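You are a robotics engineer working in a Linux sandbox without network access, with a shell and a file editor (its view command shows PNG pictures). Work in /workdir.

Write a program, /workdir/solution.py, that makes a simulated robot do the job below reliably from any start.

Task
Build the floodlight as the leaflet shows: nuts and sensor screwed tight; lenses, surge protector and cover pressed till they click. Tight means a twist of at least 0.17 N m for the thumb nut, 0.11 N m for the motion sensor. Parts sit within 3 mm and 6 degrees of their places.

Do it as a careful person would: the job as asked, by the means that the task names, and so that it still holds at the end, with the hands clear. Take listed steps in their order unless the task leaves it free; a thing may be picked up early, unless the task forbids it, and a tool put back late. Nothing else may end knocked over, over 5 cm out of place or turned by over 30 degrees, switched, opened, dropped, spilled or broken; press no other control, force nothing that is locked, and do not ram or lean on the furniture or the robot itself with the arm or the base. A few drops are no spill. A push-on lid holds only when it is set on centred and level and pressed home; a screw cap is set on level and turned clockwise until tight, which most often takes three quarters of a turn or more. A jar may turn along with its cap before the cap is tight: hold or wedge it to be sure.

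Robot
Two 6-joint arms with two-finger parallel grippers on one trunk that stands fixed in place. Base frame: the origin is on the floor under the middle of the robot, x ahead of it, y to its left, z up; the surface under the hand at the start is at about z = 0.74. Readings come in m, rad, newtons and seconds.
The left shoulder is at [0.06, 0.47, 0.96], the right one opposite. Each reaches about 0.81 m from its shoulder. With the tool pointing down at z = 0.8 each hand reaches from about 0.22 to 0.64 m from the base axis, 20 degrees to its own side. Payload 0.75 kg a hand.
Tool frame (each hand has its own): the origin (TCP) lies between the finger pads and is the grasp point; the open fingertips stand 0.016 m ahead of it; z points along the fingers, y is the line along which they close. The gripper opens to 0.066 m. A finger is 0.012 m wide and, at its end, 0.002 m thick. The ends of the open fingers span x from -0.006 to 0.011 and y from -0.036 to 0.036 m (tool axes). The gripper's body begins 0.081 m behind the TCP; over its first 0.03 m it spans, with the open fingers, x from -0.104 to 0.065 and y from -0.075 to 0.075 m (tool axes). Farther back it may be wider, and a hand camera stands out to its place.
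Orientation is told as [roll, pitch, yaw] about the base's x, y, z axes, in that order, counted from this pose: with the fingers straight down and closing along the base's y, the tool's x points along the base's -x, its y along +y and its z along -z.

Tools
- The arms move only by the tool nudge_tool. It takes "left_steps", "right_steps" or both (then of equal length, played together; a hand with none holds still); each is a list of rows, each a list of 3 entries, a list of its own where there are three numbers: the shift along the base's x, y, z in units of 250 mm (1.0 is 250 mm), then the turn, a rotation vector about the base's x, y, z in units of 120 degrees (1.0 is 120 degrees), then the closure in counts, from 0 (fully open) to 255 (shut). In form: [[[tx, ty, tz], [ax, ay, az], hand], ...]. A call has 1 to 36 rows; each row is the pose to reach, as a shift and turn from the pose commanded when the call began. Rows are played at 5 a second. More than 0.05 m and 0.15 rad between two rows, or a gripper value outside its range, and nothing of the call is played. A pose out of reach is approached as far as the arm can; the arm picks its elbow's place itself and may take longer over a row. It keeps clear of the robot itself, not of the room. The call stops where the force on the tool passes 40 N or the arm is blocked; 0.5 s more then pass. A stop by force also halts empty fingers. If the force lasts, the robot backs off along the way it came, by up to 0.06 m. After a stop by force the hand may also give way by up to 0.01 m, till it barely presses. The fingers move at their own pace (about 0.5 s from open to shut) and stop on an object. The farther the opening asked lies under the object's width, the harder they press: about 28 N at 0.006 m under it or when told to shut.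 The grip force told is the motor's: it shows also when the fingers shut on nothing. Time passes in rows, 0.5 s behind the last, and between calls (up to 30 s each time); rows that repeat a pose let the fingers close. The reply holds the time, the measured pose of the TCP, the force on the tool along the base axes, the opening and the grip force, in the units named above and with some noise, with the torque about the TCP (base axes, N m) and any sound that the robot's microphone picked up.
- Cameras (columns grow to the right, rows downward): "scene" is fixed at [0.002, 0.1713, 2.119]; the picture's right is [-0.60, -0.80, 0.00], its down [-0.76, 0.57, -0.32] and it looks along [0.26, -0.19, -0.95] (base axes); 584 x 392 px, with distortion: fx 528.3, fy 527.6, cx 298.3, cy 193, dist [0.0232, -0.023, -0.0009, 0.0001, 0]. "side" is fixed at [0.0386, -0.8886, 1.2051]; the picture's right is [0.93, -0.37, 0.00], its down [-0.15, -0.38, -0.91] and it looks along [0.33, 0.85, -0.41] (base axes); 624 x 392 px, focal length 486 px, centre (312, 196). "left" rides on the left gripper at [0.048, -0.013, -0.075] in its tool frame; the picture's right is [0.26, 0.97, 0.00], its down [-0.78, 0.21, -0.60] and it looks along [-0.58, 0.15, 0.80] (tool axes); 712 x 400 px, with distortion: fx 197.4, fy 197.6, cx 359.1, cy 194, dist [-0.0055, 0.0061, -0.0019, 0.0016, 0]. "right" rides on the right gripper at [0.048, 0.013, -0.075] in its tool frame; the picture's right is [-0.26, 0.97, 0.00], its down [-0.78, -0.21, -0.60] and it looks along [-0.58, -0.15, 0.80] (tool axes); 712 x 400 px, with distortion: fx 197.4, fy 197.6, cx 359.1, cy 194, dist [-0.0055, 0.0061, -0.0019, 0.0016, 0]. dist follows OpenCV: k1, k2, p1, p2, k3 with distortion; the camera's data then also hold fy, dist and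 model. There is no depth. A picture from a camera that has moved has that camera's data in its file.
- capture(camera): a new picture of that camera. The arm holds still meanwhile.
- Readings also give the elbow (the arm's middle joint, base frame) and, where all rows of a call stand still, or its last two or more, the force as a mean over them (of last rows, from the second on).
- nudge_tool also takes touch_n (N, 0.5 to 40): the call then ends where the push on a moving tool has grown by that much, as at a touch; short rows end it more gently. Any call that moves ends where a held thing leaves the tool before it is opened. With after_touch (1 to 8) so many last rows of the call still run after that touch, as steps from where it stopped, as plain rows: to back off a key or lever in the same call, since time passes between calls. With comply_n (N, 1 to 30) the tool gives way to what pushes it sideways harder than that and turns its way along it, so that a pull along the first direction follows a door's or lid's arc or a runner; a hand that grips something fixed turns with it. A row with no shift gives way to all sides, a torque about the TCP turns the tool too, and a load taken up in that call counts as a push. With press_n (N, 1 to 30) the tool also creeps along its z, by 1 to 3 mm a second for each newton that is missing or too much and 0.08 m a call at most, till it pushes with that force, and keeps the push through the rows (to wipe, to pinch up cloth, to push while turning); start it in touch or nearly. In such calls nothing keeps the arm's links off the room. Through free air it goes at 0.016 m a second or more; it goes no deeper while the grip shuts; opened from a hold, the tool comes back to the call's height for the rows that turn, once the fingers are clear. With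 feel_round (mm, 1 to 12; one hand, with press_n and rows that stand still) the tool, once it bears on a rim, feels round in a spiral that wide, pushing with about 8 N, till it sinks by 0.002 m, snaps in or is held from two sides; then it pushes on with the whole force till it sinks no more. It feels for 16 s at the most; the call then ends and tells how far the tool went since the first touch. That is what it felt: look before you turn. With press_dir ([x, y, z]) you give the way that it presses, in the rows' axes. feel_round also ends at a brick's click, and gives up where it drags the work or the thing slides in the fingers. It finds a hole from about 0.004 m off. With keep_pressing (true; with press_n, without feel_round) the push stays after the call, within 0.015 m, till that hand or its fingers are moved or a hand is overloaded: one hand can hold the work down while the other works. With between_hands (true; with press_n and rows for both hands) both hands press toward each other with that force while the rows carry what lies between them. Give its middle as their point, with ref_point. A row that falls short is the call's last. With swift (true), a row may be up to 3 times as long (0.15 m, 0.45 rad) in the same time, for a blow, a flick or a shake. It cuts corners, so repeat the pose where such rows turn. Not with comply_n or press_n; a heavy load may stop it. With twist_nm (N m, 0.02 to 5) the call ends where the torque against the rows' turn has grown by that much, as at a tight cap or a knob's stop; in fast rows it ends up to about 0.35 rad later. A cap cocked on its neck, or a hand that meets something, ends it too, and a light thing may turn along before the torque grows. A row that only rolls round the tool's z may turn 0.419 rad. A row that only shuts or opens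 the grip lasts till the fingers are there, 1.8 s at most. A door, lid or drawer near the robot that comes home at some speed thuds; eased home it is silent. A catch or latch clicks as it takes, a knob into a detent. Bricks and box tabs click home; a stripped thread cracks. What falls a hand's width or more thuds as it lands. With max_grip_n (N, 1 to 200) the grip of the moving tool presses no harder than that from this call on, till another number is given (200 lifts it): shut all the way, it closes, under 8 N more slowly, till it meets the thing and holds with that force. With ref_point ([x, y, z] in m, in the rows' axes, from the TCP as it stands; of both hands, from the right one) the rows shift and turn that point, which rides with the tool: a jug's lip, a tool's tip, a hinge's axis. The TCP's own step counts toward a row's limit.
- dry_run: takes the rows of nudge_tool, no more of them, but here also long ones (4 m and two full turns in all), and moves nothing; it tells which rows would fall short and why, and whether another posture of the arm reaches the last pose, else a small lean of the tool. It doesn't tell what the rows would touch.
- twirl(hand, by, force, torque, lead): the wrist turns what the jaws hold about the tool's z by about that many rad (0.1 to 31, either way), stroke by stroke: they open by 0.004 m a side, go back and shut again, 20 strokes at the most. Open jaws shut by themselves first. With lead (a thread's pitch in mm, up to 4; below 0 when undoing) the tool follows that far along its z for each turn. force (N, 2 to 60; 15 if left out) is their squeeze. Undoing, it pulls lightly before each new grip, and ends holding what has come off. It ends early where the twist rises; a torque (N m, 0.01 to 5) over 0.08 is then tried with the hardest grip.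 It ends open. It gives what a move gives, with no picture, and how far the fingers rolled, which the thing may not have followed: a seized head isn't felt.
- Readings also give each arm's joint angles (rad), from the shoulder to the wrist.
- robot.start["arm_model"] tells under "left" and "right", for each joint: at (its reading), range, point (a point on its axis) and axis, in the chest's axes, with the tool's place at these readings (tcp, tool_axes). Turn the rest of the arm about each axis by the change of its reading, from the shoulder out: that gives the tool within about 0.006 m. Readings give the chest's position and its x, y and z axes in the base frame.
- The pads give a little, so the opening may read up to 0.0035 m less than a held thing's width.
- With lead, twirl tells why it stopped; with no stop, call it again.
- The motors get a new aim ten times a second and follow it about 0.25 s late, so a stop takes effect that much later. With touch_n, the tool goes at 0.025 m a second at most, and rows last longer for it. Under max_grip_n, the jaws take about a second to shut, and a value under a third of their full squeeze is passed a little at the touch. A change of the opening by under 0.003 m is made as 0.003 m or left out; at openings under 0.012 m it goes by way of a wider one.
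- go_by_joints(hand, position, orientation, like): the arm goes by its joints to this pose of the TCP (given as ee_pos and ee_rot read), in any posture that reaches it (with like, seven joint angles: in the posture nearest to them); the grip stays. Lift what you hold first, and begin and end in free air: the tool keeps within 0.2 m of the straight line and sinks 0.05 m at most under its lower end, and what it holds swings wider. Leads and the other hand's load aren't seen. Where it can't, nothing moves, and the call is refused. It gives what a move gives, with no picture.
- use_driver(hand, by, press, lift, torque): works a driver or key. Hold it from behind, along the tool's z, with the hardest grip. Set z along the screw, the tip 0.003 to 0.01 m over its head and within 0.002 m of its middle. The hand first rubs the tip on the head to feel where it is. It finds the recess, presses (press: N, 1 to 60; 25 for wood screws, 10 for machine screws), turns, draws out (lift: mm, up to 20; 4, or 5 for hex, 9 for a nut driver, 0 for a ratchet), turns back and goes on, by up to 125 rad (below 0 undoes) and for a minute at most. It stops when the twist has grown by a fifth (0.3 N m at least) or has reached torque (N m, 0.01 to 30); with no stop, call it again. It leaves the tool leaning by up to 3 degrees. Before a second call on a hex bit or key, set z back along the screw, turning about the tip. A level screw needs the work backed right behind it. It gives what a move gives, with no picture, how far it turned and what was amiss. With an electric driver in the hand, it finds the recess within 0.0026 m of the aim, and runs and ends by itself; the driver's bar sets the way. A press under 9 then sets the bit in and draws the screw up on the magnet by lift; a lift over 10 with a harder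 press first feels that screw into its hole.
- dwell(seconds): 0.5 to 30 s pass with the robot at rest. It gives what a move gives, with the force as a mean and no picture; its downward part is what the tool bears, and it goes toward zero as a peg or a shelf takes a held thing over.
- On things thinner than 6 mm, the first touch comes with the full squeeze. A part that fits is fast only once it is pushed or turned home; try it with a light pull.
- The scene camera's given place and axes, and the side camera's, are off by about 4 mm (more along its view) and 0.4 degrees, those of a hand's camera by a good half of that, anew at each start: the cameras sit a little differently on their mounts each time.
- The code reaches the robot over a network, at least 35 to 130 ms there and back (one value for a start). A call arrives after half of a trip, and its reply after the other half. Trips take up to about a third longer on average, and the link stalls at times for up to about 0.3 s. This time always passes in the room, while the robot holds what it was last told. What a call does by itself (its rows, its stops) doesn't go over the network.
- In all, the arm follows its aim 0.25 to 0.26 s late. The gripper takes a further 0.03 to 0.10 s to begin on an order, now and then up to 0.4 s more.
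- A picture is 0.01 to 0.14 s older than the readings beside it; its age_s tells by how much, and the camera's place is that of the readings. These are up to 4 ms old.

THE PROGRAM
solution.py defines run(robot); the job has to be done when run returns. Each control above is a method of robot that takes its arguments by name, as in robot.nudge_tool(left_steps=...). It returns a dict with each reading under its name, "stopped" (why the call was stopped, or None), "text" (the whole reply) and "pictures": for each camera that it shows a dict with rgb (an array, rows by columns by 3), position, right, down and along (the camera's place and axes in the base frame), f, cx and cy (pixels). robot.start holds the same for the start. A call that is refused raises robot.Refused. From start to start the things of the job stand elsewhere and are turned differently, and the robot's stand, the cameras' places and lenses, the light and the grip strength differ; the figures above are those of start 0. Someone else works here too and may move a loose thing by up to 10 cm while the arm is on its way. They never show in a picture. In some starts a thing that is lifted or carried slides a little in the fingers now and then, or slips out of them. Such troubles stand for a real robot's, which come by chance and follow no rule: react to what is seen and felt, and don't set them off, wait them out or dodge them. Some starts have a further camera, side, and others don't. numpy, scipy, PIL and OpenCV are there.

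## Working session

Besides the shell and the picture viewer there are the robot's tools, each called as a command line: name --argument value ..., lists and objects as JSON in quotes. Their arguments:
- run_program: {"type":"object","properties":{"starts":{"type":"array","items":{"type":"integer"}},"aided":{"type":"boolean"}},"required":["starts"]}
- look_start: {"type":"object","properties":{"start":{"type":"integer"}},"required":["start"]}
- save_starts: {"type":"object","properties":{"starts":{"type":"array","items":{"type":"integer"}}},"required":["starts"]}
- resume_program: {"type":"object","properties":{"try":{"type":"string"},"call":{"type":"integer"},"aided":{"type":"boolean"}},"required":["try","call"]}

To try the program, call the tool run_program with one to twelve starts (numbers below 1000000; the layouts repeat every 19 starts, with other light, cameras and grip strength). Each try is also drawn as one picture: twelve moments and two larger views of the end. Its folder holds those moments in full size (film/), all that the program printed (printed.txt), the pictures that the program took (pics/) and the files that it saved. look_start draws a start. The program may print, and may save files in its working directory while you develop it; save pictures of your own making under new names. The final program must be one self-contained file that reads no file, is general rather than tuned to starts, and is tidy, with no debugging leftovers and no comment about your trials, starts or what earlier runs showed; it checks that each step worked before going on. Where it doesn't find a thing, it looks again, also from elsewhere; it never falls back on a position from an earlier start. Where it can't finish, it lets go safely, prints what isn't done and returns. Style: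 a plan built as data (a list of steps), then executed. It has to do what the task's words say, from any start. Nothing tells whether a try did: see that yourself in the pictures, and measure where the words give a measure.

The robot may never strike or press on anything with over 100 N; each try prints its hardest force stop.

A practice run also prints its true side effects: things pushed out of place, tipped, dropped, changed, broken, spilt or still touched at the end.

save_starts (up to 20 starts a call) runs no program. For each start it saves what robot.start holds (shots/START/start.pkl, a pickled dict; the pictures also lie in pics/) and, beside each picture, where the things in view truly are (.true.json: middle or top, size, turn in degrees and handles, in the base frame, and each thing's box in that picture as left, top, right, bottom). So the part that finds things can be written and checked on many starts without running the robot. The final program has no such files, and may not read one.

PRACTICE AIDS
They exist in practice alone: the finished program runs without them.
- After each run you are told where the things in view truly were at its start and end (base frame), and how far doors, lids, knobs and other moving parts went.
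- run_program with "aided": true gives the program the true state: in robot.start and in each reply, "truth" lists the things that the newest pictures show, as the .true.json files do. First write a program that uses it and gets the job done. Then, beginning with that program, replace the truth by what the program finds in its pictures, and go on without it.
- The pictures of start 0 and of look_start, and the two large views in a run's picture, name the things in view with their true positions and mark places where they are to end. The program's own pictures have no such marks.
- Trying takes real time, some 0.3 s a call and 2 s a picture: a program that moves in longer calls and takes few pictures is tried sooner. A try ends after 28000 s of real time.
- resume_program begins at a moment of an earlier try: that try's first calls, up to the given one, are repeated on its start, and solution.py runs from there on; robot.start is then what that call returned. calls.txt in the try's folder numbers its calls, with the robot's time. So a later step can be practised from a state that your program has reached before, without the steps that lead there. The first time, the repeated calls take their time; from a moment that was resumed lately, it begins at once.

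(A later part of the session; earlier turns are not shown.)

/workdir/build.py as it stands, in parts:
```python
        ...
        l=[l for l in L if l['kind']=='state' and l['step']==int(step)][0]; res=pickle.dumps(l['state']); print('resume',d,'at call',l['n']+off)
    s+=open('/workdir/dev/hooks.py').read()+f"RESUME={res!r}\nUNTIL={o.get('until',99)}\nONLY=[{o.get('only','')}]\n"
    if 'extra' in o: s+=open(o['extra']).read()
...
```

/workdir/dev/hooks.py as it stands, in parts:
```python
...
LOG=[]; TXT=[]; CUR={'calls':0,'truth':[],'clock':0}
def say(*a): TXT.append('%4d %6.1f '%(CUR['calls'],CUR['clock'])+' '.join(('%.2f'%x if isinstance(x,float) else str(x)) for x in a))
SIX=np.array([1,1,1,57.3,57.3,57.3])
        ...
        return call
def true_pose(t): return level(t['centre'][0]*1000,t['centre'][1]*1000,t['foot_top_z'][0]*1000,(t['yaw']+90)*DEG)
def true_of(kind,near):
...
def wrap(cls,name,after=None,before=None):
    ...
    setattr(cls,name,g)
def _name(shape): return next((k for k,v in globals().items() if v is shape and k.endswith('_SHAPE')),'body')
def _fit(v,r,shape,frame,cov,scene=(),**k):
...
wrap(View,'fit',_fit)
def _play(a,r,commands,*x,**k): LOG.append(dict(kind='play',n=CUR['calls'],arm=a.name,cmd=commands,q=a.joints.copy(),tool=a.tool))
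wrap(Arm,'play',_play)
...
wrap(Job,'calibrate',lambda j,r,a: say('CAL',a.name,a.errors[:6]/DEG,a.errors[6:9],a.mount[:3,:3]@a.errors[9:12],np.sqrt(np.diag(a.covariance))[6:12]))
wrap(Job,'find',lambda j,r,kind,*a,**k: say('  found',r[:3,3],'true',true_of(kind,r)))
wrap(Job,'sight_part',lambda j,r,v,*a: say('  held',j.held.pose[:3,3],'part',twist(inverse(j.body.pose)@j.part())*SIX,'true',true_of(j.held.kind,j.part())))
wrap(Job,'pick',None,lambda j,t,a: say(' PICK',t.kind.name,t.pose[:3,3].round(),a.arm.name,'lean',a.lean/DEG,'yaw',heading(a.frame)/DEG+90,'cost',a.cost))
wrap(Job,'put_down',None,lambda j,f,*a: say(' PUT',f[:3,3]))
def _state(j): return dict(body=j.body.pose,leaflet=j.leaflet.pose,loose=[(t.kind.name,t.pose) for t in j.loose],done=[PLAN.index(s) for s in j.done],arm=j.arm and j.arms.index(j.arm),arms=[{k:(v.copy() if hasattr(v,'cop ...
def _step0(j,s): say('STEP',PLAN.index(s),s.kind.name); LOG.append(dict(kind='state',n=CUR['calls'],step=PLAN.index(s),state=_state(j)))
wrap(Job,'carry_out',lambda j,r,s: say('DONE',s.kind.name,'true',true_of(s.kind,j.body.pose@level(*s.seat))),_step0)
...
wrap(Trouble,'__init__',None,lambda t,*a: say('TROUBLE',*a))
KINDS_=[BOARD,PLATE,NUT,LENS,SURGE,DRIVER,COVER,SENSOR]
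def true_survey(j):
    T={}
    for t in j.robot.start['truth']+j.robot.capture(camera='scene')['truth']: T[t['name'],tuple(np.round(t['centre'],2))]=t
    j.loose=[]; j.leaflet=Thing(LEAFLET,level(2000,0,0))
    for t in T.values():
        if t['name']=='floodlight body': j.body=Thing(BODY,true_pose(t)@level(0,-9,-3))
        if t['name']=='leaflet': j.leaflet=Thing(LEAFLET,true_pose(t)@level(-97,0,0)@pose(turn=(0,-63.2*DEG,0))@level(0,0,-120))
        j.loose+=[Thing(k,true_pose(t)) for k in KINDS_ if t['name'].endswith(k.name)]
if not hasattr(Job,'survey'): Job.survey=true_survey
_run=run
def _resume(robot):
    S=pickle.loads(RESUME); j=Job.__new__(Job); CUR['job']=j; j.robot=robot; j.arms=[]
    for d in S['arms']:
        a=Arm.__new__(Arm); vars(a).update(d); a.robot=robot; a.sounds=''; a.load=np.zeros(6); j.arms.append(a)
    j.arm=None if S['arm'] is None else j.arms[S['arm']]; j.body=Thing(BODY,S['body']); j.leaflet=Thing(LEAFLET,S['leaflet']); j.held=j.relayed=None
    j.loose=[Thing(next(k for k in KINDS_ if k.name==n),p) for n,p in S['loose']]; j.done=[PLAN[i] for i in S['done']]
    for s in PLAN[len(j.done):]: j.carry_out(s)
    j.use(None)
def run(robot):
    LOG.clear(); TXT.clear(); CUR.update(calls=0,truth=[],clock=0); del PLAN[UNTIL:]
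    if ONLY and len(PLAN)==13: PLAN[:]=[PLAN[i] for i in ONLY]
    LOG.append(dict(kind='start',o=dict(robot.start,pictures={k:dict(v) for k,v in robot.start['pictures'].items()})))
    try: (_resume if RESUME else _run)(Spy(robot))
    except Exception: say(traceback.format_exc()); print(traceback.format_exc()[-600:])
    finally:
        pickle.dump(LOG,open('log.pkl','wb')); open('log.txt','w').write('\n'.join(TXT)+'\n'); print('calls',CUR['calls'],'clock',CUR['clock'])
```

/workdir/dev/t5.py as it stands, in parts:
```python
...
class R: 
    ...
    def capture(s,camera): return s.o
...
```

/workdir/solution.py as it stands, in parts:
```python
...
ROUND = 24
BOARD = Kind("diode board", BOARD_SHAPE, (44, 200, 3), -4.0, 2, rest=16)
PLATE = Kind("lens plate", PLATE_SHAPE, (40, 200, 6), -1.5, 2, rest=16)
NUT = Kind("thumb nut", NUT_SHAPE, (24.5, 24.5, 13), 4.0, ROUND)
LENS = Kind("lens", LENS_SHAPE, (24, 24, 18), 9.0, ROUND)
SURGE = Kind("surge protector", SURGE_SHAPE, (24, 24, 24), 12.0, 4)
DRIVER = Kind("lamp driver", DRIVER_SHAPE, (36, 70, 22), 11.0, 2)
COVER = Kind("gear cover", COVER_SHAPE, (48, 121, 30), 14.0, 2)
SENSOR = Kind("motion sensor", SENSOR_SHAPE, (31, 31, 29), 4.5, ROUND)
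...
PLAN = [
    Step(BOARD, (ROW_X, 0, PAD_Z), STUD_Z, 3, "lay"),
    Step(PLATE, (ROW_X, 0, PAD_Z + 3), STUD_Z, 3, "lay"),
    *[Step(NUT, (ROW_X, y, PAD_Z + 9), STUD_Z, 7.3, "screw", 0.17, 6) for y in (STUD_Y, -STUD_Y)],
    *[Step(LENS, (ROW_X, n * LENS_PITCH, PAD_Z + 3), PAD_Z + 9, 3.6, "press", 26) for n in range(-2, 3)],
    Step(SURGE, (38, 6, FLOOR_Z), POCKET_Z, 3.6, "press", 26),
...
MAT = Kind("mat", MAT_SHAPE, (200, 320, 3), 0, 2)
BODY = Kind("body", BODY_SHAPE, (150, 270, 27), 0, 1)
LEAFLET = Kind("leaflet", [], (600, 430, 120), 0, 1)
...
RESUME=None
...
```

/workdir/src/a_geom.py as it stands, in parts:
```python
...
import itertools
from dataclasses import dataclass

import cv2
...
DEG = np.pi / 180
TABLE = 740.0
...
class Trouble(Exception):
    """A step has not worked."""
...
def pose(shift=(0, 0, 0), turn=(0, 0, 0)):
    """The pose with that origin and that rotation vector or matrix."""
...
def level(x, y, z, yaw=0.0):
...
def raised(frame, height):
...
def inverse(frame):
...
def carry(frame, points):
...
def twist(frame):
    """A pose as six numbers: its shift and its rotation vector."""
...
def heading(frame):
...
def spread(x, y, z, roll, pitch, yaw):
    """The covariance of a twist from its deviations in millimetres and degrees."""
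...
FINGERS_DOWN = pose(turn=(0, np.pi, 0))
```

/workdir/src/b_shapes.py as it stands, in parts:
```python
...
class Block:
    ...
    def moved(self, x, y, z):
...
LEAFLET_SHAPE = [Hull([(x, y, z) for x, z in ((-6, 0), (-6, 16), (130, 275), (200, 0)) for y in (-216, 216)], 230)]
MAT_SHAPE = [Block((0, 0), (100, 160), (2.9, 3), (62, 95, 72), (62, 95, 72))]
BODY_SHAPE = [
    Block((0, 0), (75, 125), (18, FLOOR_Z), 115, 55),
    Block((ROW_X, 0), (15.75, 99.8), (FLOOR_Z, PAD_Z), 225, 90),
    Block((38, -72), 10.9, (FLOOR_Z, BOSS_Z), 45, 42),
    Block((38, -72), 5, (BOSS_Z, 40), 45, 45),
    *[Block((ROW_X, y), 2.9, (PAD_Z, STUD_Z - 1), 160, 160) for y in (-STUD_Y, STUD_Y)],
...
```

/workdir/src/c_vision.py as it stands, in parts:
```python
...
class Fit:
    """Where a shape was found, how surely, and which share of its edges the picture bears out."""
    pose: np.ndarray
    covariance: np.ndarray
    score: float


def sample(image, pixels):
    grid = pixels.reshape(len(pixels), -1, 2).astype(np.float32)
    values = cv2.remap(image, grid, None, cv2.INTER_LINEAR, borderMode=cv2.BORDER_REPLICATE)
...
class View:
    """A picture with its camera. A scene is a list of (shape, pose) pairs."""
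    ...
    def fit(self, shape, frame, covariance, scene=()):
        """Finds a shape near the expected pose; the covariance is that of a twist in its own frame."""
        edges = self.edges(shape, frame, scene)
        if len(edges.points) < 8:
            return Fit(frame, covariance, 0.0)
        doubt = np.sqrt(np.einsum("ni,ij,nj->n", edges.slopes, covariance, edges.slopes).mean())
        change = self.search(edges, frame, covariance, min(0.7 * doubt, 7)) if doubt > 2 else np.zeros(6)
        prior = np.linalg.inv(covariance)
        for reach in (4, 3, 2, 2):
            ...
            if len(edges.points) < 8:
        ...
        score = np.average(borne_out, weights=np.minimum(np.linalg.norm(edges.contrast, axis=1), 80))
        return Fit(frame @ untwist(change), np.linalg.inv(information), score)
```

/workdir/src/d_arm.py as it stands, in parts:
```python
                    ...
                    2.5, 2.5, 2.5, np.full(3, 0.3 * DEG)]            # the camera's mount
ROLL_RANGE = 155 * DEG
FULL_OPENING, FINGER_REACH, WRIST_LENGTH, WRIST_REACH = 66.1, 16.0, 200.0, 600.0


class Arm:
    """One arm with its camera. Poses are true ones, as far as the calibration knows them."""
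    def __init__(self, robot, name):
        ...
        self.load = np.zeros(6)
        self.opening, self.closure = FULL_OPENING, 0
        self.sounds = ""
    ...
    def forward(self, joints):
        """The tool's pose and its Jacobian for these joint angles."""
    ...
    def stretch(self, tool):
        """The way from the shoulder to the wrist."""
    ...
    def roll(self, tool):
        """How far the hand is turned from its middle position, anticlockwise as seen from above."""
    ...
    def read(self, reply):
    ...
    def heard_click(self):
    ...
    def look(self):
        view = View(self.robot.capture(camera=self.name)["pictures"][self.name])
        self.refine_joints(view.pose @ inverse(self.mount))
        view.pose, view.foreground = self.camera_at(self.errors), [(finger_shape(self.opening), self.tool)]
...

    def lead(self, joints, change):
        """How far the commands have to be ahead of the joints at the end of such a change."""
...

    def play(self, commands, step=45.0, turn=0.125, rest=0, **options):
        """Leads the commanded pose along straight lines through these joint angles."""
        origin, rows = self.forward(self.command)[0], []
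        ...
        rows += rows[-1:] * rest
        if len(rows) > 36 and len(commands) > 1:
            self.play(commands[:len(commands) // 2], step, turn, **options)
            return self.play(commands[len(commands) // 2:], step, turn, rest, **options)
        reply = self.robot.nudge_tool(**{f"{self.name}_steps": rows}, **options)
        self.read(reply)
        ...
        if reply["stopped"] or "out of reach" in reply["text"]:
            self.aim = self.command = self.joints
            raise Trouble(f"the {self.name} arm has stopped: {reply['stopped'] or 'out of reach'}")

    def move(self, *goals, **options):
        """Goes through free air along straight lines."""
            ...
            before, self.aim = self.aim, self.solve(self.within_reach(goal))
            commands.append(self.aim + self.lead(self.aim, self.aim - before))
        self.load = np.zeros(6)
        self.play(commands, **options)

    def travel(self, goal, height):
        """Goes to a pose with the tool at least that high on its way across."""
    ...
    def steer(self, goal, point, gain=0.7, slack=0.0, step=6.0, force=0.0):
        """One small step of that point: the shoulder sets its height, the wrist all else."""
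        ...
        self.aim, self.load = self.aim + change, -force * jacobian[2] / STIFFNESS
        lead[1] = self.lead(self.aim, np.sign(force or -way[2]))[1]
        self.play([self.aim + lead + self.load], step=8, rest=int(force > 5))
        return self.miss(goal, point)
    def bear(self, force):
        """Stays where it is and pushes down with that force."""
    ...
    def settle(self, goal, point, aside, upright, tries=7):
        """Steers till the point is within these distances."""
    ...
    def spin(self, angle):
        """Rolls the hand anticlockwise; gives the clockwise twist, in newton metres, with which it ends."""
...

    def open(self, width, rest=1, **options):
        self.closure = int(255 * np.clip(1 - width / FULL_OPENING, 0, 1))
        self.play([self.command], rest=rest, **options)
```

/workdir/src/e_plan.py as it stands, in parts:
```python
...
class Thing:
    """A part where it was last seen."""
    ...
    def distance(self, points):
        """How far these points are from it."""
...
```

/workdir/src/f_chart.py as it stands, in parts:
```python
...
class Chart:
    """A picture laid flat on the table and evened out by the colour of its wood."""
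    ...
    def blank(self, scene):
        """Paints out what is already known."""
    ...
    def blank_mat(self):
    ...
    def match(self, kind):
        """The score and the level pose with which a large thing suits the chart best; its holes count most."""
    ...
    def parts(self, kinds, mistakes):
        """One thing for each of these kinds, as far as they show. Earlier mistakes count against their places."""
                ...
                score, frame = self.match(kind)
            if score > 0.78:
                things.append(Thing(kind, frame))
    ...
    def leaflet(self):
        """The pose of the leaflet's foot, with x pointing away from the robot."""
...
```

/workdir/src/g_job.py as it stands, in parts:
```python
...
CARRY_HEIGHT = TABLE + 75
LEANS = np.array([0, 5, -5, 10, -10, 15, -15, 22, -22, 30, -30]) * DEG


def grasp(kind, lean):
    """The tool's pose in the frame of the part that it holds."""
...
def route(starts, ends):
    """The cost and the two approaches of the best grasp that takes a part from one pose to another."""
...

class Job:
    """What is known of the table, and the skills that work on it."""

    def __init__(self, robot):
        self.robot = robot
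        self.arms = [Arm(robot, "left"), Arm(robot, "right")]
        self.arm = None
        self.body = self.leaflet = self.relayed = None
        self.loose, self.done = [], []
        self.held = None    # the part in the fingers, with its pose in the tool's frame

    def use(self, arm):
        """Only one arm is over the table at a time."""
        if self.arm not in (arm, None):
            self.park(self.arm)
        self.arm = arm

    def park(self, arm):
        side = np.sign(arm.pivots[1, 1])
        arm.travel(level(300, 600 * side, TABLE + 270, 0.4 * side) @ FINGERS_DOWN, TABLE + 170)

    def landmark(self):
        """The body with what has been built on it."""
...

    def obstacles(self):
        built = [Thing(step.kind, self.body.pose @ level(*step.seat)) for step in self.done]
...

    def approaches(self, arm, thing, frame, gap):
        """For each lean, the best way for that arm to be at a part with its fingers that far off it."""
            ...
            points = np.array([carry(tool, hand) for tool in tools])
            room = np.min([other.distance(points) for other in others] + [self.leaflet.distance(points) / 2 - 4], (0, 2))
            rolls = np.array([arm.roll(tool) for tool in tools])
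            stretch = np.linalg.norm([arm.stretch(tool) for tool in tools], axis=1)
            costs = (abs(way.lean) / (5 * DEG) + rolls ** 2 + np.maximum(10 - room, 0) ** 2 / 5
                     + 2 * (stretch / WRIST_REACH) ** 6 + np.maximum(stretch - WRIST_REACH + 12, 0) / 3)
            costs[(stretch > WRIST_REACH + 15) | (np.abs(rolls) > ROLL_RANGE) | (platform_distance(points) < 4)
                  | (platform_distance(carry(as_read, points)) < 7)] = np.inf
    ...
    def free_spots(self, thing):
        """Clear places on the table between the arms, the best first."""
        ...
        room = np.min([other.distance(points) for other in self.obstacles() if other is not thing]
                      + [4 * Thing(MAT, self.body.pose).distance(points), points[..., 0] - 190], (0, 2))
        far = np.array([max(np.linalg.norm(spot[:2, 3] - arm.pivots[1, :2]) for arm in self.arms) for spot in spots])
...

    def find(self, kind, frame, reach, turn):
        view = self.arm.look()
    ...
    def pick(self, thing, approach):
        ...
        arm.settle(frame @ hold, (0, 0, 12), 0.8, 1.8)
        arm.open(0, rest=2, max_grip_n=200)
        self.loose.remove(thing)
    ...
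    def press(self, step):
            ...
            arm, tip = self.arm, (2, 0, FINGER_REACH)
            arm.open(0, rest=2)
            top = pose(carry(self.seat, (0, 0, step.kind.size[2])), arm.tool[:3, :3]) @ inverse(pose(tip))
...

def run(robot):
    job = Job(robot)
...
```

```bash
cd /workdir && python - <<'E'
s=open('src/f_chart.py').read().replace('score > 0.78','score > 0.72'); open('src/f_chart.py','w').write(s)

s=open('src/c_vision.py').read()
s=s.replace('''    score: float


def sample''','''    score: float
    shape: list


def sample''').replace('Fit(frame, covariance, 0.0)','Fit(frame, covariance, 0.0, shape)').replace('np.linalg.inv(information), score)\n','''np.linalg.inv(information), score, shape)

    def fit_any(self, looks, frame, covariance, scene=()):
        return max((self.fit(shape, frame, covariance, scene) for shape in looks), key=lambda fit: fit.score)
''')
open('src/c_vision.py','w').write(s)

s=open('src/d_arm.py').read()
s=s.replace('200.0, 600.0','200.0, 590.0')
s=s.replace('''        view = View(self.robot.capture(camera=self.name)["pictures"][self.name])
''','''        reply = self.robot.capture(camera=self.name)
        self.sounds += reply["text"]
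        view = View(reply["pictures"][self.name])
''')
a=s.index('    def lead('); b=s.index('    def play(')
s=s[:a]+'''    def lead(self, joints, sense):
        """How far the commands have to be ahead of joints that move in that sense, from -1 to 1."""
        load = 0.3 + np.linalg.norm(self.stretch(self.forward(joints)[0])[:2]) / 860
        sag, friction = np.array([[0, 3 + 17 * load, 10, 0, 0, 0], [1.5, 15 * load, 6, 0, 0, 0]]) / 1000
        return friction * np.clip(sense, -1, 1) - sag

    def anchor(self):
        """Makes the commanded pose known again; rows only count from it."""
        self.aim, self.command, self.load = self.joints, self.joints, np.zeros(6)
        command = self.joints + self.lead(self.joints, 0)
        tool = self.forward(command)[0] @ FINGERS_DOWN
        self.read(self.robot.go_by_joints(hand=self.name, position=(tool[:3, 3] / 1000).tolist(),
                                          orientation=Rotation.from_matrix(tool[:3, :3]).as_euler("xyz").tolist(),
                                          like=np.insert(command, 2, 0).tolist()))
        self.command = command

'''+s[b:]
s=s.replace('''"""Leads the commanded pose along straight lines through these joint angles."""''','''"""Leads the commanded pose along straight lines through these joint angles; gives what stopped it."""''')
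s=s.replace('''            self.play(commands[:len(commands) // 2], step, turn, **options)
            return self.play(commands[len(commands) // 2:], step, turn, rest, **options)
''','''            return self.play(commands[:-1], step, turn) or self.play(commands[-1:], step, turn, rest, **options)
''').replace("if len(rows) > 36 and len(commands) > 1:\n","if len(rows) > 36:\n            commands = commands if len(commands) > 1 else [(self.command + commands[0]) / 2, *commands]\n")
s=s.replace('''            self.aim = self.command = self.joints
            raise Trouble(f"the {self.name} arm has stopped: {reply['stopped'] or 'out of reach'}")
''','''            self.anchor()
        return reply["stopped"]
''')
s=s.replace("self.lead(self.aim, self.aim - before))","self.lead(self.aim, 1000 * (self.aim - before)))")
s=s.replace("        self.play(commands, **options)\n","""        stopped = self.play(commands, **options)
        if stopped:
            raise Trouble(f"the {self.name} arm has {stopped}")
""")
s=s.replace('''        lead[1] = self.lead(self.aim, np.sign(force or -way[2]))[1]
''','''        senses = [np.sign(force or -way[2])] * 2 if force or way[2] else (-0.55, 0.55)
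        lead[1] = np.clip(self.command[1] - self.joints[1], *(self.lead(self.aim, sense)[1] for sense in senses))
''')
open('src/d_arm.py','w').write(s)

s=open('src/g_job.py').read()
s=s.replace("LEANS = np.array([0, 5, -5, 10, -10, 15, -15, 22, -22, 30, -30]) * DEG\n","""LEANS = np.array([0, 4, -4, 8, -8, 12, -12, 16, -16, 22, -22, 30, -30]) * DEG
STEEPEST_LEAN = {"screw": 9 * DEG, "press": 17 * DEG, "lay": 23 * DEG}
EASY_REACH = 570.0
RELAY_COST = 14
PROBES = [(0, 0), (0, 0), (1, 0), (0, 1), (-1, 0), (0, -1)]
ATTEMPTS = 8
""")
a=s.index('class Job:'); b=s.index('    def use(')
s=s[:a]+'''class Job:
    """What is known of the table, and the skills that work on it."""

    def __init__(self, robot):
        self.robot = robot
        self.arms = [Arm(robot, "left"), Arm(robot, "right")]
        self.arm = None
        self.body = self.mat = self.leaflet = None
        self.loose = []         # the parts on the table
        self.mistakes = []      # the parts that weren't where they seemed to be
        self.done = []          # the steps that have worked
        self.assembly = list(BODY_SHAPE)
        self.held = None        # the part in the fingers, with its pose in the tool's frame
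        self.origin = None      # where it was taken from
        self.step = None        # the step at hand
        self.approach = None    # how the hand is to be at its seat
        self.seat = None        # the seat's pose, turned to suit the hand
        self.placed = False     # whether the part is on its seat
        self.turned = 0.0       # how far it is screwed on

'''+s[b:]
a=s.index('    def landmark('); b=s.index('    def obstacles(')
s=s[:a]+'''    def charts(self):
        """The table as the fixed camera sees it and then, piece by piece, as the hands do."""
        self.use(None)
        yield Chart(View(self.robot.capture(camera="scene")["pictures"]["scene"]), (470, 0), (290, 600))
        for arm in self.arms:
            self.use(arm)
            side = np.sign(arm.pivots[1, 1])
            for x, y in ((280, 400), (500, 400), (500, 120), (280, 120)):
                arm.travel(level(x, y * side, TABLE + 190) @ pose(turn=(0, -0.4, 0)) @ FINGERS_DOWN, TABLE + 170)
                yield Chart(arm.look(), (x + 40, y * side), (170, 200))

    def survey(self, wanted):
        """Finds the body and the loose parts; goes on looking till the wanted kind is among them."""
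        kinds, self.loose = [step.kind for step in PLAN if step not in self.done], []
        for chart in self.charts():
            foot = None if self.leaflet else chart.leaflet()
            self.leaflet = self.leaflet if foot is None else Thing(LEAFLET, foot)
            chart.blank([(LEAFLET_SHAPE, self.leaflet.pose)] if self.leaflet else [])
            if not (self.arm and self.body):
                self.locate_body(chart)
            if self.body:
                chart.blank([(self.assembly, self.body.pose)] + [(t.kind.looks[0], t.pose) for t in self.loose])
                chart.blank_mat()
                for thing in chart.parts(kinds, self.mistakes):
                    kinds.remove(thing.kind)
                    self.loose.append(thing)
                if any(thing.kind is wanted for thing in self.loose):
                    return
        raise Trouble(f"no {wanted.name} is found")

    def locate_body(self, chart):
        """Finds the body at first, and again if it has been moved."""
        doubt = spread(4, 4, 0.1, 0.01, 0.01, 3)
        if self.body and chart.view.fit(self.assembly, self.body.pose, doubt / 4).score > 0.5:
            return
        kind = replace(BODY, looks=[self.assembly]) if self.body else MAT
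        if self.body:
            chart.blank_mat()
        fit = chart.view.fit_any(kind.looks, chart.match(kind)[1], doubt)
        if fit.score > 0.45:
            self.body = Thing(BODY, level(*fit.pose[:2, 3], TABLE, heading(fit.pose)))
            self.mat = self.mat or Thing(MAT, self.body.pose)

    def sight_body(self, view, parts=(), extra=()):
        """Fits the body, which these parts may hide."""
        doubt = self.arm.doubt(view, self.body.pose) + spread(1.5, 1.5, 1, 0.3, 0.3, 0.5)
        scene = [(MAT_SHAPE, self.mat.pose), *parts]
        return view.fit([*self.assembly, *extra], self.body.pose, doubt, scene)

    def calibrate(self, arm):
        """Looks at the body in several postures."""
        self.use(arm)
        side, seen = np.sign(arm.pivots[1, 1]), 0
        for x, y, z, yaw, lean in ((-70, 60, 150, -30, 0), (-20, 60, 95, -100, 0), (20, 50, 90, -165, 0),
                                   (-50, 70, 85, -50, -28), (-60, 20, 85, 25, 0)):
            goal = level(x, y * side, z, yaw * side * DEG) @ pose(turn=(0, lean * DEG, 0)) @ FINGERS_DOWN
            arm.move(pose(self.body.pose[:3, 3]) @ goal, rest=2)
            view = arm.look()
            fit = self.sight_body(view, extra=MAT_SHAPE)
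            if fit.score > 0.55:
                arm.calibrate(view, fit, self.body.pose)
                seen += 1
        if seen < 3:
            raise Trouble(f"the {arm.name} hand doesn't see the body")

'''+s[b:]
s=s.replace('''            room = np.min([other.distance(points) for other in others] + [self.leaflet.distance(points) / 2 - 4], (0, 2))
''','''            room = np.min([other.distance(points) for other in others] + [self.leaflet_distance(points) / 2 - 4], (0, 2))
''').replace('''2 * (stretch / WRIST_REACH) ** 6 + np.maximum(stretch - WRIST_REACH + 12, 0) / 3)''','''2 * (stretch / WRIST_REACH) ** 6 + np.maximum(stretch - EASY_REACH, 0) / 3)''').replace("stretch > WRIST_REACH + 15","stretch > WRIST_REACH + 5")
s=s.replace('''    def approaches(''','''    def leaflet_distance(self, points):
        """How far these points keep off the leaflet, which leans back."""
        x, y, z = np.moveaxis(carry(inverse(self.leaflet.pose if self.leaflet else level(2000, 0, 0)), points), -1, 0)
        return np.maximum(0.45 * z - 0.89 * x, np.abs(y) - LEAFLET.size[1] / 2)

    def approaches(''')
a=s.index('    def find('); 
s=s[:a]+'''    def find(self, thing, frame, reach, turn):
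        """Looks for a part at about that pose."""
        kind, view = thing.kind, self.arm.look()
        doubt = spread(reach, reach, 1 + kind.rest * reach / 12, 0.3, 0.3, turn if kind.turns < ROUND else 0.01)
        fit = view.fit_any(kind.looks, frame, doubt, [(MAT_SHAPE, self.mat.pose), (self.assembly, self.body.pose)])
        if fit.score < 0.55:
            self.mistakes.append(thing)
            raise Trouble(f"the {kind.name} isn't where it was seen")
        return level(*fit.pose[:3, 3], heading(fit.pose))

    def pick(self, thing, approach):
        arm, kind, hold = approach.arm, thing.kind, grasp(thing.kind, approach.lean)
        width, length, height = kind.size
        self.use(arm)
        arm.closure = 0
        arm.travel(raised(approach.frame @ hold @ pose((length / 8, 0, 0)), 50 + length / 4), CARRY_HEIGHT + 25)
        frame = self.find(thing, approach.frame, 9, 20 if kind.traits else 6)
        arm.closure = int(255 * max(0, 1 - (width + 13) / FULL_OPENING))
        arm.move(raised(frame @ hold, height - kind.tips + 9), step=25, rest=1)
        frame = self.find(thing, frame if kind.rest else raised(frame, thing.pose[2, 3] - frame[2, 3]), 1.5, 1)
        goal = raised(frame @ hold, max(0, TABLE - frame[2, 3] - kind.tips))
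        arm.move(raised(goal, 4), step=7)
        arm.settle(goal, (0, 0, 12), 0.9, 2)
        arm.open(0, rest=2, max_grip_n=200)
        self.loose = [other for other in self.loose if other is not thing]
        x, _, z = carry(inverse(arm.tool), frame[:3, 3])
        self.held, self.origin = Thing(kind, pose((x, 0, z), inverse(hold)[:3, :3])), frame
        self.check_grip()

    def check_grip(self):
        if not -4 < self.arm.opening - self.held.kind.size[0] < 3:
            kind, self.held = self.held.kind, None
            raise Trouble(f"the {kind.name} isn't in the fingers")

    def sight_part(self, view):
        """Sees how the part sits in the fingers."""
        kind, tool = self.held.kind, self.arm.tool
        doubt = spread(0.4, 1.5, 1.0, *((2.5, 0.5, 0.5) if kind.turns < ROUND else (0.3, 0.3, 0.01)))
        fit = view.fit_any(kind.looks, tool @ self.held.pose, doubt, [(self.assembly, self.body.pose)])
        if fit.score < 0.5:
            raise Trouble(f"the {kind.name} isn't seen in the fingers")
        self.held.pose = inverse(tool) @ fit.pose

    def bring(self, frame):
        goal = frame @ inverse(self.held.pose)
        self.arm.travel(goal, CARRY_HEIGHT + goal[2, 3] - frame[2, 3])
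        self.check_grip()

    def part(self):
        return self.arm.tool @ self.held.pose

    def holding(self, frame):
        """The tool's pose that has the part at that pose, and the part's place in the tool's frame."""
        return frame @ inverse(self.held.pose), self.held.pose[:3, 3]

    def release(self):
        self.held = None
        self.arm.open(self.arm.opening + 8, rest=2)
        self.arm.move(raised(self.arm.tool, 45), step=12, rest=1)

    def put_down(self, frame):
        self.bring(raised(frame, 14))
        self.lower(raised(frame, -3))
        thing = Thing(self.held.kind, level(*self.part()[:2, 3], frame[2, 3], heading(frame)))
        self.arm.bear(0)
        self.release()
        return thing

    def fetch(self, step):
        """Takes up a part in a grasp that suits its seat, by way of the table if one grasp won't do."""
        self.survey(step.kind)
        thing = min((thing for thing in self.loose if thing.kind is step.kind), key=lambda thing: thing.pose[1, 3])
        for _ in range(3):
            starts, ends = self.ways(thing, thing.pose, 6), self.ways(thing, self.body.pose @ level(*step.seat), 3)
            for way in ends:
                way.cost += 100 * (abs(way.lean) > STEEPEST_LEAN[step.fastening])
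            cost, start, end = route(starts, ends)
            last = True
            for spot in self.free_spots(thing) if cost > RELAY_COST else ():
                ways = self.ways(thing, spot, 6)
                first_leg = route(starts, ways)
                total = RELAY_COST + first_leg[0] / 2 + route(ways, ends)[0]
                if total < cost:
                    cost, start, end, last = total, *first_leg[1:], False
            if cost > 100:
                break
            self.pick(thing, start)
            if last:
                self.approach, self.seat = end, end.frame
                return
            thing = self.put_down(end.frame)
        self.mistakes.append(thing)
        raise Trouble(f"no hand can take the {step.kind.name} to its seat")

    def sight_seat(self, view, part):
        """Sees where the seat is now, with the step's part at about that pose; the body may have slid."""
        fit = self.sight_body(view, [(self.step.kind.looks[0], part)])
        if fit.score < 0.5:
            raise Trouble("the body isn't seen")
        local = inverse(self.body.pose) @ self.seat
        self.seat = fit.pose @ level(*self.step.seat, np.round(heading(local) / (15 * DEG)) * 15 * DEG)
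        self.body.pose = level(*fit.pose[:2, 3], TABLE, heading(fit.pose))

    def sight(self):
        view = self.arm.look()
        self.sight_seat(view, self.part())
        self.sight_part(view)

    def lower(self, frame):
        """Lowers the part till it rests; gives the height that is left."""
        height, stalls = np.inf, 0
        while height > 0.3 and stalls < 2:
            miss = self.arm.steer(*self.holding(frame), gain=0, step=5, force=1 + 3 * stalls)
            stalls, height = (stalls + 1) * (height + miss[2] < 0.6), -miss[2]
            self.check_grip()
        return height

    def insert(self, step):
        depth = step.entry - step.seat[2]
        self.bring(raised(self.seat, depth + 24))
        self.sight()
        self.arm.move(self.holding(raised(self.seat, depth + 12))[0], step=6, rest=1)
        for x, y in PROBES:
            self.sight()
            aim = level(x, y, 0) @ self.seat
            self.arm.settle(*self.holding(raised(aim, depth + 6)), 0.6, 3.5)
            self.arm.steer(*self.holding(raised(aim, depth)), step=9, force=1)
            if self.lower(aim) < step.left:
                return
            self.arm.move(self.holding(raised(self.seat, depth + 11))[0], step=10, rest=1)
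        raise Trouble(f"the {step.kind.name} doesn't go in")

    def lay(self, step):
        self.arm.bear(0)
        self.release()

    def push(self):
        for force in (12, 18, 24):
            if self.arm.heard_click():
                break
            self.arm.bear(force)
        self.arm.bear(0)
        return self.arm.heard_click()

    def press(self, step):
        """Pushes the part home in the grip or, failing that, with the shut fingertips."""
        home = self.push()
        self.release()
        if not home:
            arm, tip = self.arm, (2, 0, FINGER_REACH)
            arm.open(0, rest=2)
            top = pose(carry(self.seat, (0, 0, step.kind.size[2])), arm.tool[:3, :3]) @ inverse(pose(tip))
            arm.move(raised(top, 10), step=10)
            arm.settle(raised(top, 6), tip, 1, 3.5)
            arm.steer(top, tip, force=3)
            home = self.push()
            self.release()
            arm.open(FULL_OPENING)
        if not home:
            raise Trouble(f"the {step.kind.name} hasn't clicked")

    def regrip(self, kind):
        """Lets go of a part on its thread, winds the wrist back and takes it again."""
        arm, hold = self.arm, raised(grasp(kind, 0), 2)

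        def centre(aside):
            arm.settle(level(*self.seat[:3, 3], heading(arm.tool @ inverse(hold))) @ hold, (0, 0, 10), aside, 3)

        arm.open(kind.size[0] + 16)
        centre(2.5)
        arm.spin(ROLL_RANGE - arm.roll(arm.tool))
        self.sight_seat(arm.look(), raised(self.seat, 3))
        centre(1.0)
        arm.bear(0)
        arm.open(0)
        self.check_grip()

    def screw(self, step):
        """Spins the part down in a light grip, then tightens it bit by bit in a firm one."""
        arm, torques, free = self.arm, [0.0], step.turns * 2 * np.pi - 1
        arm.bear(0)
        while np.mean(torques[-3:]) < step.amount + 0.09 and sum(t > step.amount for t in torques[-12:]) < 9:
            if self.turned > 2 * free:
                raise Trouble(f"the {step.kind.name} doesn't get tight")
            if arm.roll(arm.tool) < 0.1 - ROLL_RANGE:
                self.regrip(step.kind)
            loose = self.turned < free - 0.2
            arm.squeeze(9 if loose else 200)
            angle = free - self.turned if loose else 0.06 if torques[-1] > 0.07 else 0.2
            angle = min(angle, arm.roll(arm.tool) + ROLL_RANGE)
            torque = arm.spin(-angle)
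            torques.append(0 if loose else torque - 0.06)
            self.turned += angle
        arm.spin(0.03)
        self.release()

    def inspect(self, step):
        """Looks at the part on its seat; gives its shape."""
        view = self.arm.look()
        self.sight_seat(view, self.seat)
        seat = self.seat @ level(0, 0, 0, heading(self.body.pose) - heading(self.seat))
        doubt = spread(1, 1, 2, 2, 2, 1) if step.kind.turns < ROUND else spread(1, 1, 2, 0.3, 0.3, 0.01)
        fit = view.fit_any(step.kind.looks, seat, doubt, [(self.assembly, self.body.pose)])
        miss = twist(inverse(seat) @ fit.pose)
        seated = fit.score > 0.45 and np.linalg.norm(miss[:3]) < 3 and np.linalg.norm(miss[3:]) < 5 * DEG
        if not seated and step.fastening != "press":
            raise Trouble(f"the {step.kind.name} doesn't sit right")
        return fit.shape

    def attempt(self, step):
        """Does a step, or what is left of it."""
        placed, self.placed = self.placed, False
        if placed:
            self.pick(Thing(step.kind, self.seat), replace(self.approach, frame=self.seat))
        else:
            self.fetch(step)
            self.arm.sounds, self.turned = "", 0.0
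        if not placed or step.fastening == "lay":
            self.insert(step)
        self.placed = True
        getattr(self, step.fastening)(step)
        self.assembly += [solid.moved(*step.seat) for solid in self.inspect(step)]
        self.done.append(step)

    def let_go(self):
        """Leaves the hand empty and clear."""
        if self.held and not self.placed:
            self.check_grip()
            self.put_down(self.origin)
        elif self.arm and self.arm.tool[2, 3] < CARRY_HEIGHT:
            self.release()

    def persist(self, action, *arguments):
        """Tries an action till it works; gives whether it has."""
        for attempt in range(ATTEMPTS):
            try:
                if attempt:
                    self.let_go()
                action(*arguments)
                return True
            except (Trouble, self.robot.Refused) as trouble:
                print(f"Trouble: {trouble}")
        return False

    def prepare(self):
        for arm in self.arms:
            arm.anchor()
            self.park(arm)
        self.survey(PLAN[0].kind)
        for arm in self.arms[::-1]:
            self.calibrate(arm)

    def carry_out(self, step):
        self.step, self.placed = step, False
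        return self.persist(self.attempt, step)

    def finish(self):
        self.let_go()
        self.use(None)


def run(robot):
    job = Job(robot)
    if job.persist(job.prepare):
        for step in PLAN:
            if not job.carry_out(step):
                break
    job.persist(job.finish)
    left = [step.kind.name for step in PLAN if step not in job.done]
    print("Not done: " + ", ".join(left) if left else "The floodlight is built.")
'''
s=s.replace('Thing(MAT, self.body.pose).distance(points)','self.mat.distance(points)')
open('src/g_job.py','w').write(s)
s=open('src/d_arm.py').read()
s=s.replace('''    def open(self, width, rest=1, **options):
        self.closure = int(255 * np.clip(1 - width / FULL_OPENING, 0, 1))
        self.play([self.command], rest=rest, **options)
''','''    def open(self, width, rest=1):
        self.closure = int(255 * np.clip(1 - width / FULL_OPENING, 0, 1))
        self.play([self.command], rest=rest, max_grip_n=self.grip)

    def squeeze(self, grip):
        """Shuts the fingers with at most so many newtons."""
        if (self.closure, self.grip) != (255, grip):
            self.grip = grip
            self.open(0, rest=2)
''').replace("self.opening, self.closure = FULL_OPENING, 0","self.opening, self.closure, self.grip = FULL_OPENING, 0, FIRM_GRIP").replace("ROLL_RANGE = 155 * DEG\n","ROLL_RANGE = 155 * DEG\nLIGHT_GRIP, FIRM_GRIP = 9, 200\n")
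open('src/d_arm.py','w').write(s+'\n' if not s.endswith('\n\n\n') else s)
s=open('src/g_job.py').read().replace("arm.open(0, rest=2, max_grip_n=200)","arm.squeeze(FIRM_GRIP)").replace("9 if loose else 200","LIGHT_GRIP if loose else FIRM_GRIP").replace("arm.open(0, rest=2)","arm.squeeze(FIRM_GRIP)"); open('src/g_job.py','w').write(s)
s=open('src/a_geom.py').read().replace('import dataclass\n','import dataclass, replace\n'); open('src/a_geom.py','w').write(s)

s=open('dev/hooks.py').read()
a=s.index('def _name('); b=s.index("def _play(")
s=s[:a]+'''KINDS_=[BOARD,PLATE,NUT,LENS,SURGE,DRIVER,COVER,SENSOR]
def _name(shape): return next(('%s/%d'%(k.name.split()[-1],i) for k in KINDS_ for i,v in enumerate(k.looks) if v is shape),'body')
def _fit(v,r,shape,frame,cov,scene=(),**k):
    j=CUR['job']
    say('  fit',_name(r.shape),float(r.score),(twist(inverse(frame)@r.pose)*SIX).round(1))
    LOG.append(dict(kind='fit',n=CUR['calls'],why=[f.name for f in traceback.extract_stack()[-7:]],shape=_name(r.shape),frame=frame,cov=cov,pose=r.pose,score=r.score,cam=v.pose,done=[ALL.index(s) for s in j.done],scene=[(_name(s),p) for s,p in scene],tool=j.arm and j.arm.tool,opening=j.arm and j.arm.opening,body=j.body and j.body.pose,mat=j.mat and j.mat.pose))
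ALL=list(PLAN)
wrap(View,'fit',lambda v,r,shape,*a,**k: _name(shape)=='body' and _fit(v,r,shape,*a,**k))
wrap(View,'fit_any',_fit)
'''+s[b:]
s=s.replace("lambda j,r,kind,*a,**k: say('  found',r[:3,3],'true',true_of(kind,r)))","lambda j,r,t,*a,**k: say('  found',r[:3,3].round(1),'true',true_of(t.kind,r)))")
s=s.replace("say('  held',j.held.pose[:3,3],'part',twist(inverse(j.body.pose)@j.part())*SIX,","say('  held',j.held.pose[:3,3].round(1),'part',(twist(inverse(j.body.pose)@j.part())*SIX).round(1),")
a=s.index('def _state('); b=s.index('def _step0')
s=s[:a]+'''def _state(j): return dict(body=j.body.pose,mat=j.mat.pose,leaflet=j.leaflet and j.leaflet.pose,done=[PLAN.index(s) for s in j.done],arm=j.arm and j.arms.index(j.arm),arms=[{k:(v.copy() if hasattr(v,'copy') else v) for k,v in vars(a).items() if k not in('robot','sounds')} for a in j.arms])
def true_body():
    t=[t for t in CUR['truth'] if t['name']=='floodlight body']
    return t and (np.round(np.array(t[0]['centre'])*1000),t[0]['yaw'],t[0]['tilt'])
def _spin(a,r,angle):
    j=CUR['job']; say('    turn',float(angle),float(j.turned),'g',CUR['grip'],'w %.1f'%a.opening,'tq',float(r),'e',((a.joints-a.command)*1000).round().astype(int),'at',carry(inverse(j.seat)@a.tool,(0,0,16)).round(1),true_of(j.step.kind,j.seat))
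wrap(Arm,'spin',_spin)
def _survey(j,r,kind):
    bad=[(t.kind.name,t.pose[:2,3].round()) for t in j.loose if CUR['truth'] and (true_of(t.kind,t.pose) is None or np.linalg.norm(true_of(t.kind,t.pose)[:2])>25)]
    say(' SURVEY',len(j.loose),'of',len(PLAN)-len(j.done),'BAD' if bad else '',bad,'body',(twist(j.body.pose)*SIX)[[0,1,5]].round(1),true_body())
wrap(Job,'survey',_survey)
def _loc(j,r,c):
    if 'shift' not in CUR and j.body and true_body(): CUR['shift']=j.body.pose@inverse(level(*(true_body()[0][:2]-(0,9)),TABLE))
wrap(Job,'locate_body',_loc)
'''+s[b:]
s=s.replace("def true_pose(t): return level(","def true_pose(t): return CUR.get('shift',np.eye(4))@level(")
a=s.index("KINDS_=[BOARD,PLATE,NUT,LENS,SURGE,DRIVER,COVER,SENSOR]\ndef true_survey"); b=s.index('def run(robot)')
s=s[:a]+'''_run=run
def _resume(robot):
    S=pickle.loads(RESUME); init=Arm.__init__; saved=iter(S['arms'])
    Arm.__init__=lambda a,robot,name: vars(a).update(next(saved),robot=robot,sounds='')
    j=Job(robot); Arm.__init__=init
    j.arm=None if S['arm'] is None else j.arms[S['arm']]; j.body=Thing(BODY,S['body']); j.mat=Thing(MAT,S['mat']); j.leaflet=Thing(LEAFLET,S['leaflet']); j.done=[PLAN[i] for i in S['done']]
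    j.assembly+=[b.moved(*s.seat) for s in j.done for b in s.kind.looks[0]]; CUR['shift']=S['shift']
    for s in PLAN[len(j.done):]:
        if not j.carry_out(s): break
    j.finish()
'''+s[b:]
s=s.replace("def _state(j): return dict(","def _state(j): return dict(shift=CUR.get('shift',np.eye(4)),")
s=s.replace("LOG.clear(); TXT.clear();","LOG.clear(); TXT.clear(); CUR.clear();")
open('dev/hooks.py','w').write(s)
E
tail -c 300 src/d_arm.py | cat -A | tail -5; python build.py only=12 && df -h /workdir | tail -1; du -sh runs
```

```text
        if (self.closure, self.grip) != (255, grip):$
            self.grip = grip$
            self.open(0, rest=2)$
$
$
/dev/vda        252G  2.3G   79G   3% /
587M	runs
```

run_program --starts '[1,2,4]' --aided true

```text
start 1: the program ran to its end; ended at 159 s after 93 calls; force stops 0; side effects: none; picture: runs/023_start1/film.png
truly, at the start (base frame, m): diode board middle [0.392, 0.352, 0.757], turned 0.0 degrees; lens plate middle [0.392, 0.428, 0.759], turned 0.0 degrees; lamp driver middle [0.456, -0.37, 0.751], turned 161.0 degrees; thumb nut middle [0.571, 0.079, 0.746], turned -22.0 degrees; thumb nut middle [0.26, 0.1, 0.746], turned 97.0 degrees; frosted lens middle [0.343, -0.116, 0.749], turned -175.0 degrees; frosted lens middle [0.383, -0.274, 0.749], turned -174.0 degrees; frosted lens middle [0.292, -0.111, 0.749], turned 100.0 degrees; frosted lens middle [0.263, 0.047, 0.749], turned -90.0 degrees; frosted lens middle [0.614, -0.136, 0.749], turned 103.0 degrees; surge protector middle [0.383, -0.381, 0.752], turned -43.0 degrees; gear cover middle [0.476, -0.184, 0.755], turned -113.0 degrees; motion sensor middle [0.234, -0.08, 0.755], turned 114.0 degrees; floodlight body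 middle [0.422, 0.099, 0.766], turned -90.0 degrees
truly, at the end (base frame, m): diode board middle [0.392, 0.352, 0.757], turned 0.0 degrees; lens plate middle [0.392, 0.428, 0.759], turned 0.0 degrees; lamp driver middle [0.456, -0.37, 0.751], turned 161.0 degrees; thumb nut middle [0.571, 0.079, 0.746], turned -22.0 degrees; thumb nut middle [0.26, 0.1, 0.746], turned 97.0 degrees; frosted lens middle [0.343, -0.116, 0.749], turned -175.0 degrees; frosted lens middle [0.383, -0.274, 0.749], turned -174.0 degrees; frosted lens middle [0.292, -0.111, 0.749], turned 100.0 degrees; frosted lens middle [0.263, 0.047, 0.749], turned -90.0 degrees; frosted lens middle [0.614, -0.136, 0.749], turned 103.0 degrees; surge protector middle [0.383, -0.381, 0.752], turned -43.0 degrees; gear cover middle [0.476, -0.184, 0.755], turned -113.0 degrees; motion sensor middle [0.455, 0.017, 0.786], turned -141.0 degrees
The floodlight is built.
calls 93 clock 158.8

start 2: the program ran to its end; ended at 174 s after 112 calls; force stops 0; side effects: none; picture: runs/023_start2/film.png
truly, at the start (base frame, m): diode board middle [0.395, 0.357, 0.757], turned 0.0 degrees; lens plate middle [0.392, 0.428, 0.759], turned 0.0 degrees; lamp driver middle [0.435, -0.123, 0.751], turned -19.0 degrees; thumb nut middle [0.274, -0.043, 0.746], turned -2.0 degrees; thumb nut middle [0.225, -0.084, 0.746], turned -168.0 degrees; frosted lens middle [0.524, -0.135, 0.749], turned 159.0 degrees; frosted lens middle [0.266, 0.074, 0.749], turned -7.0 degrees; frosted lens middle [0.239, 0.133, 0.749], turned -146.0 degrees; frosted lens middle [0.274, -0.153, 0.749], turned -96.0 degrees; frosted lens middle [0.407, -0.189, 0.749], turned -26.0 degrees; surge protector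 middle [0.383, -0.298, 0.752], turned 173.0 degrees; gear cover middle [0.608, -0.235, 0.755], turned -95.0 degrees; motion sensor middle [0.35, -0.174, 0.755], turned -38.0 degrees; floodlight body middle [0.422, 0.099, 0.766], turned -90.0 degrees; leaflet middle [0.703, 0.143, 0.873], turned -95.0 degrees
truly, at the end (base frame, m): diode board middle [0.395, 0.357, 0.757], turned 0.0 degrees; lens plate middle [0.392, 0.428, 0.759], turned 0.0 degrees; lamp driver middle [0.435, -0.123, 0.751], turned -19.0 degrees; thumb nut middle [0.274, -0.043, 0.746], turned -2.0 degrees; thumb nut middle [0.225, -0.084, 0.746], turned -168.0 degrees; frosted lens middle [0.524, -0.135, 0.749], turned 159.0 degrees; frosted lens middle [0.266, 0.074, 0.749], turned -7.0 degrees; frosted lens middle [0.239, 0.133, 0.749], turned -146.0 degrees; frosted lens middle [0.274, -0.153, 0.749], turned -96.0 degrees; frosted lens middle [0.407, -0.189, 0.749], turned -26.0 degrees; surge protector middle [0.383, -0.298, 0.752], turned 173.0 degrees; gear cover middle [0.608, -0.235, 0.755], turned -95.0 degrees; motion sensor middle [0.457, 0.018, 0.786], turned -3.0 degrees
The floodlight is built.
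calls 112 clock 173.9

start 4: the program ran to its end; ended at 164 s after 100 calls; force stops 0; side effects: none; picture: runs/023_start4/film.png
truly, at the start (base frame, m): diode board middle [0.392, 0.352, 0.757], turned 0.0 degrees; lens plate middle [0.389, 0.415, 0.759], turned 0.0 degrees; lamp driver middle [0.34, -0.334, 0.751], turned 167.0 degrees; thumb nut middle [0.268, 0.205, 0.746], turned -18.0 degrees; thumb nut middle [0.463, 0.297, 0.746], turned 33.0 degrees; frosted lens middle [0.565, 0.114, 0.749], turned 130.0 degrees; frosted lens middle [0.285, -0.033, 0.749], turned 59.0 degrees; frosted lens middle [0.272, -0.375, 0.749], turned 100.0 degrees; frosted lens middle [0.277, 0.104, 0.749], turned 61.0 degrees; frosted lens middle [0.226, 0.111, 0.749], turned -19.0 degrees; surge protector middle [0.228, -0.029, 0.752], turned -15.0 degrees; gear cover middle [0.43, -0.177, 0.755], turned -87.0 degrees; motion sensor middle [0.414, -0.323, 0.755], turned -106.0 degrees; floodlight body middle [0.422, 0.099, 0.766], turned -90.0 degrees; leaflet middle [0.735, 0.144, 0.873], turned -87.0 degrees
truly, at the end (base frame, m): diode board middle [0.392, 0.352, 0.757], turned 0.0 degrees; lens plate middle [0.389, 0.415, 0.759], turned 0.0 degrees; lamp driver middle [0.34, -0.334, 0.751], turned 167.0 degrees; thumb nut middle [0.268, 0.205, 0.746], turned -18.0 degrees; thumb nut middle [0.463, 0.297, 0.746], turned 33.0 degrees; frosted lens middle [0.565, 0.114, 0.749], turned 130.0 degrees; frosted lens middle [0.285, -0.034, 0.749], turned 58.0 degrees; frosted lens middle [0.272, -0.375, 0.749], turned 100.0 degrees; frosted lens middle [0.277, 0.104, 0.749], turned 61.0 degrees; frosted lens middle [0.226, 0.111, 0.749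], turned -19.0 degrees; surge protector middle [0.228, -0.029, 0.752], turned -15.0 degrees; gear cover middle [0.43, -0.177, 0.755], turned -87.0 degrees; motion sensor middle [0.459, 0.018, 0.786], turned -58.0 degrees
The floodlight is built.
calls 100 clock 163.7
```

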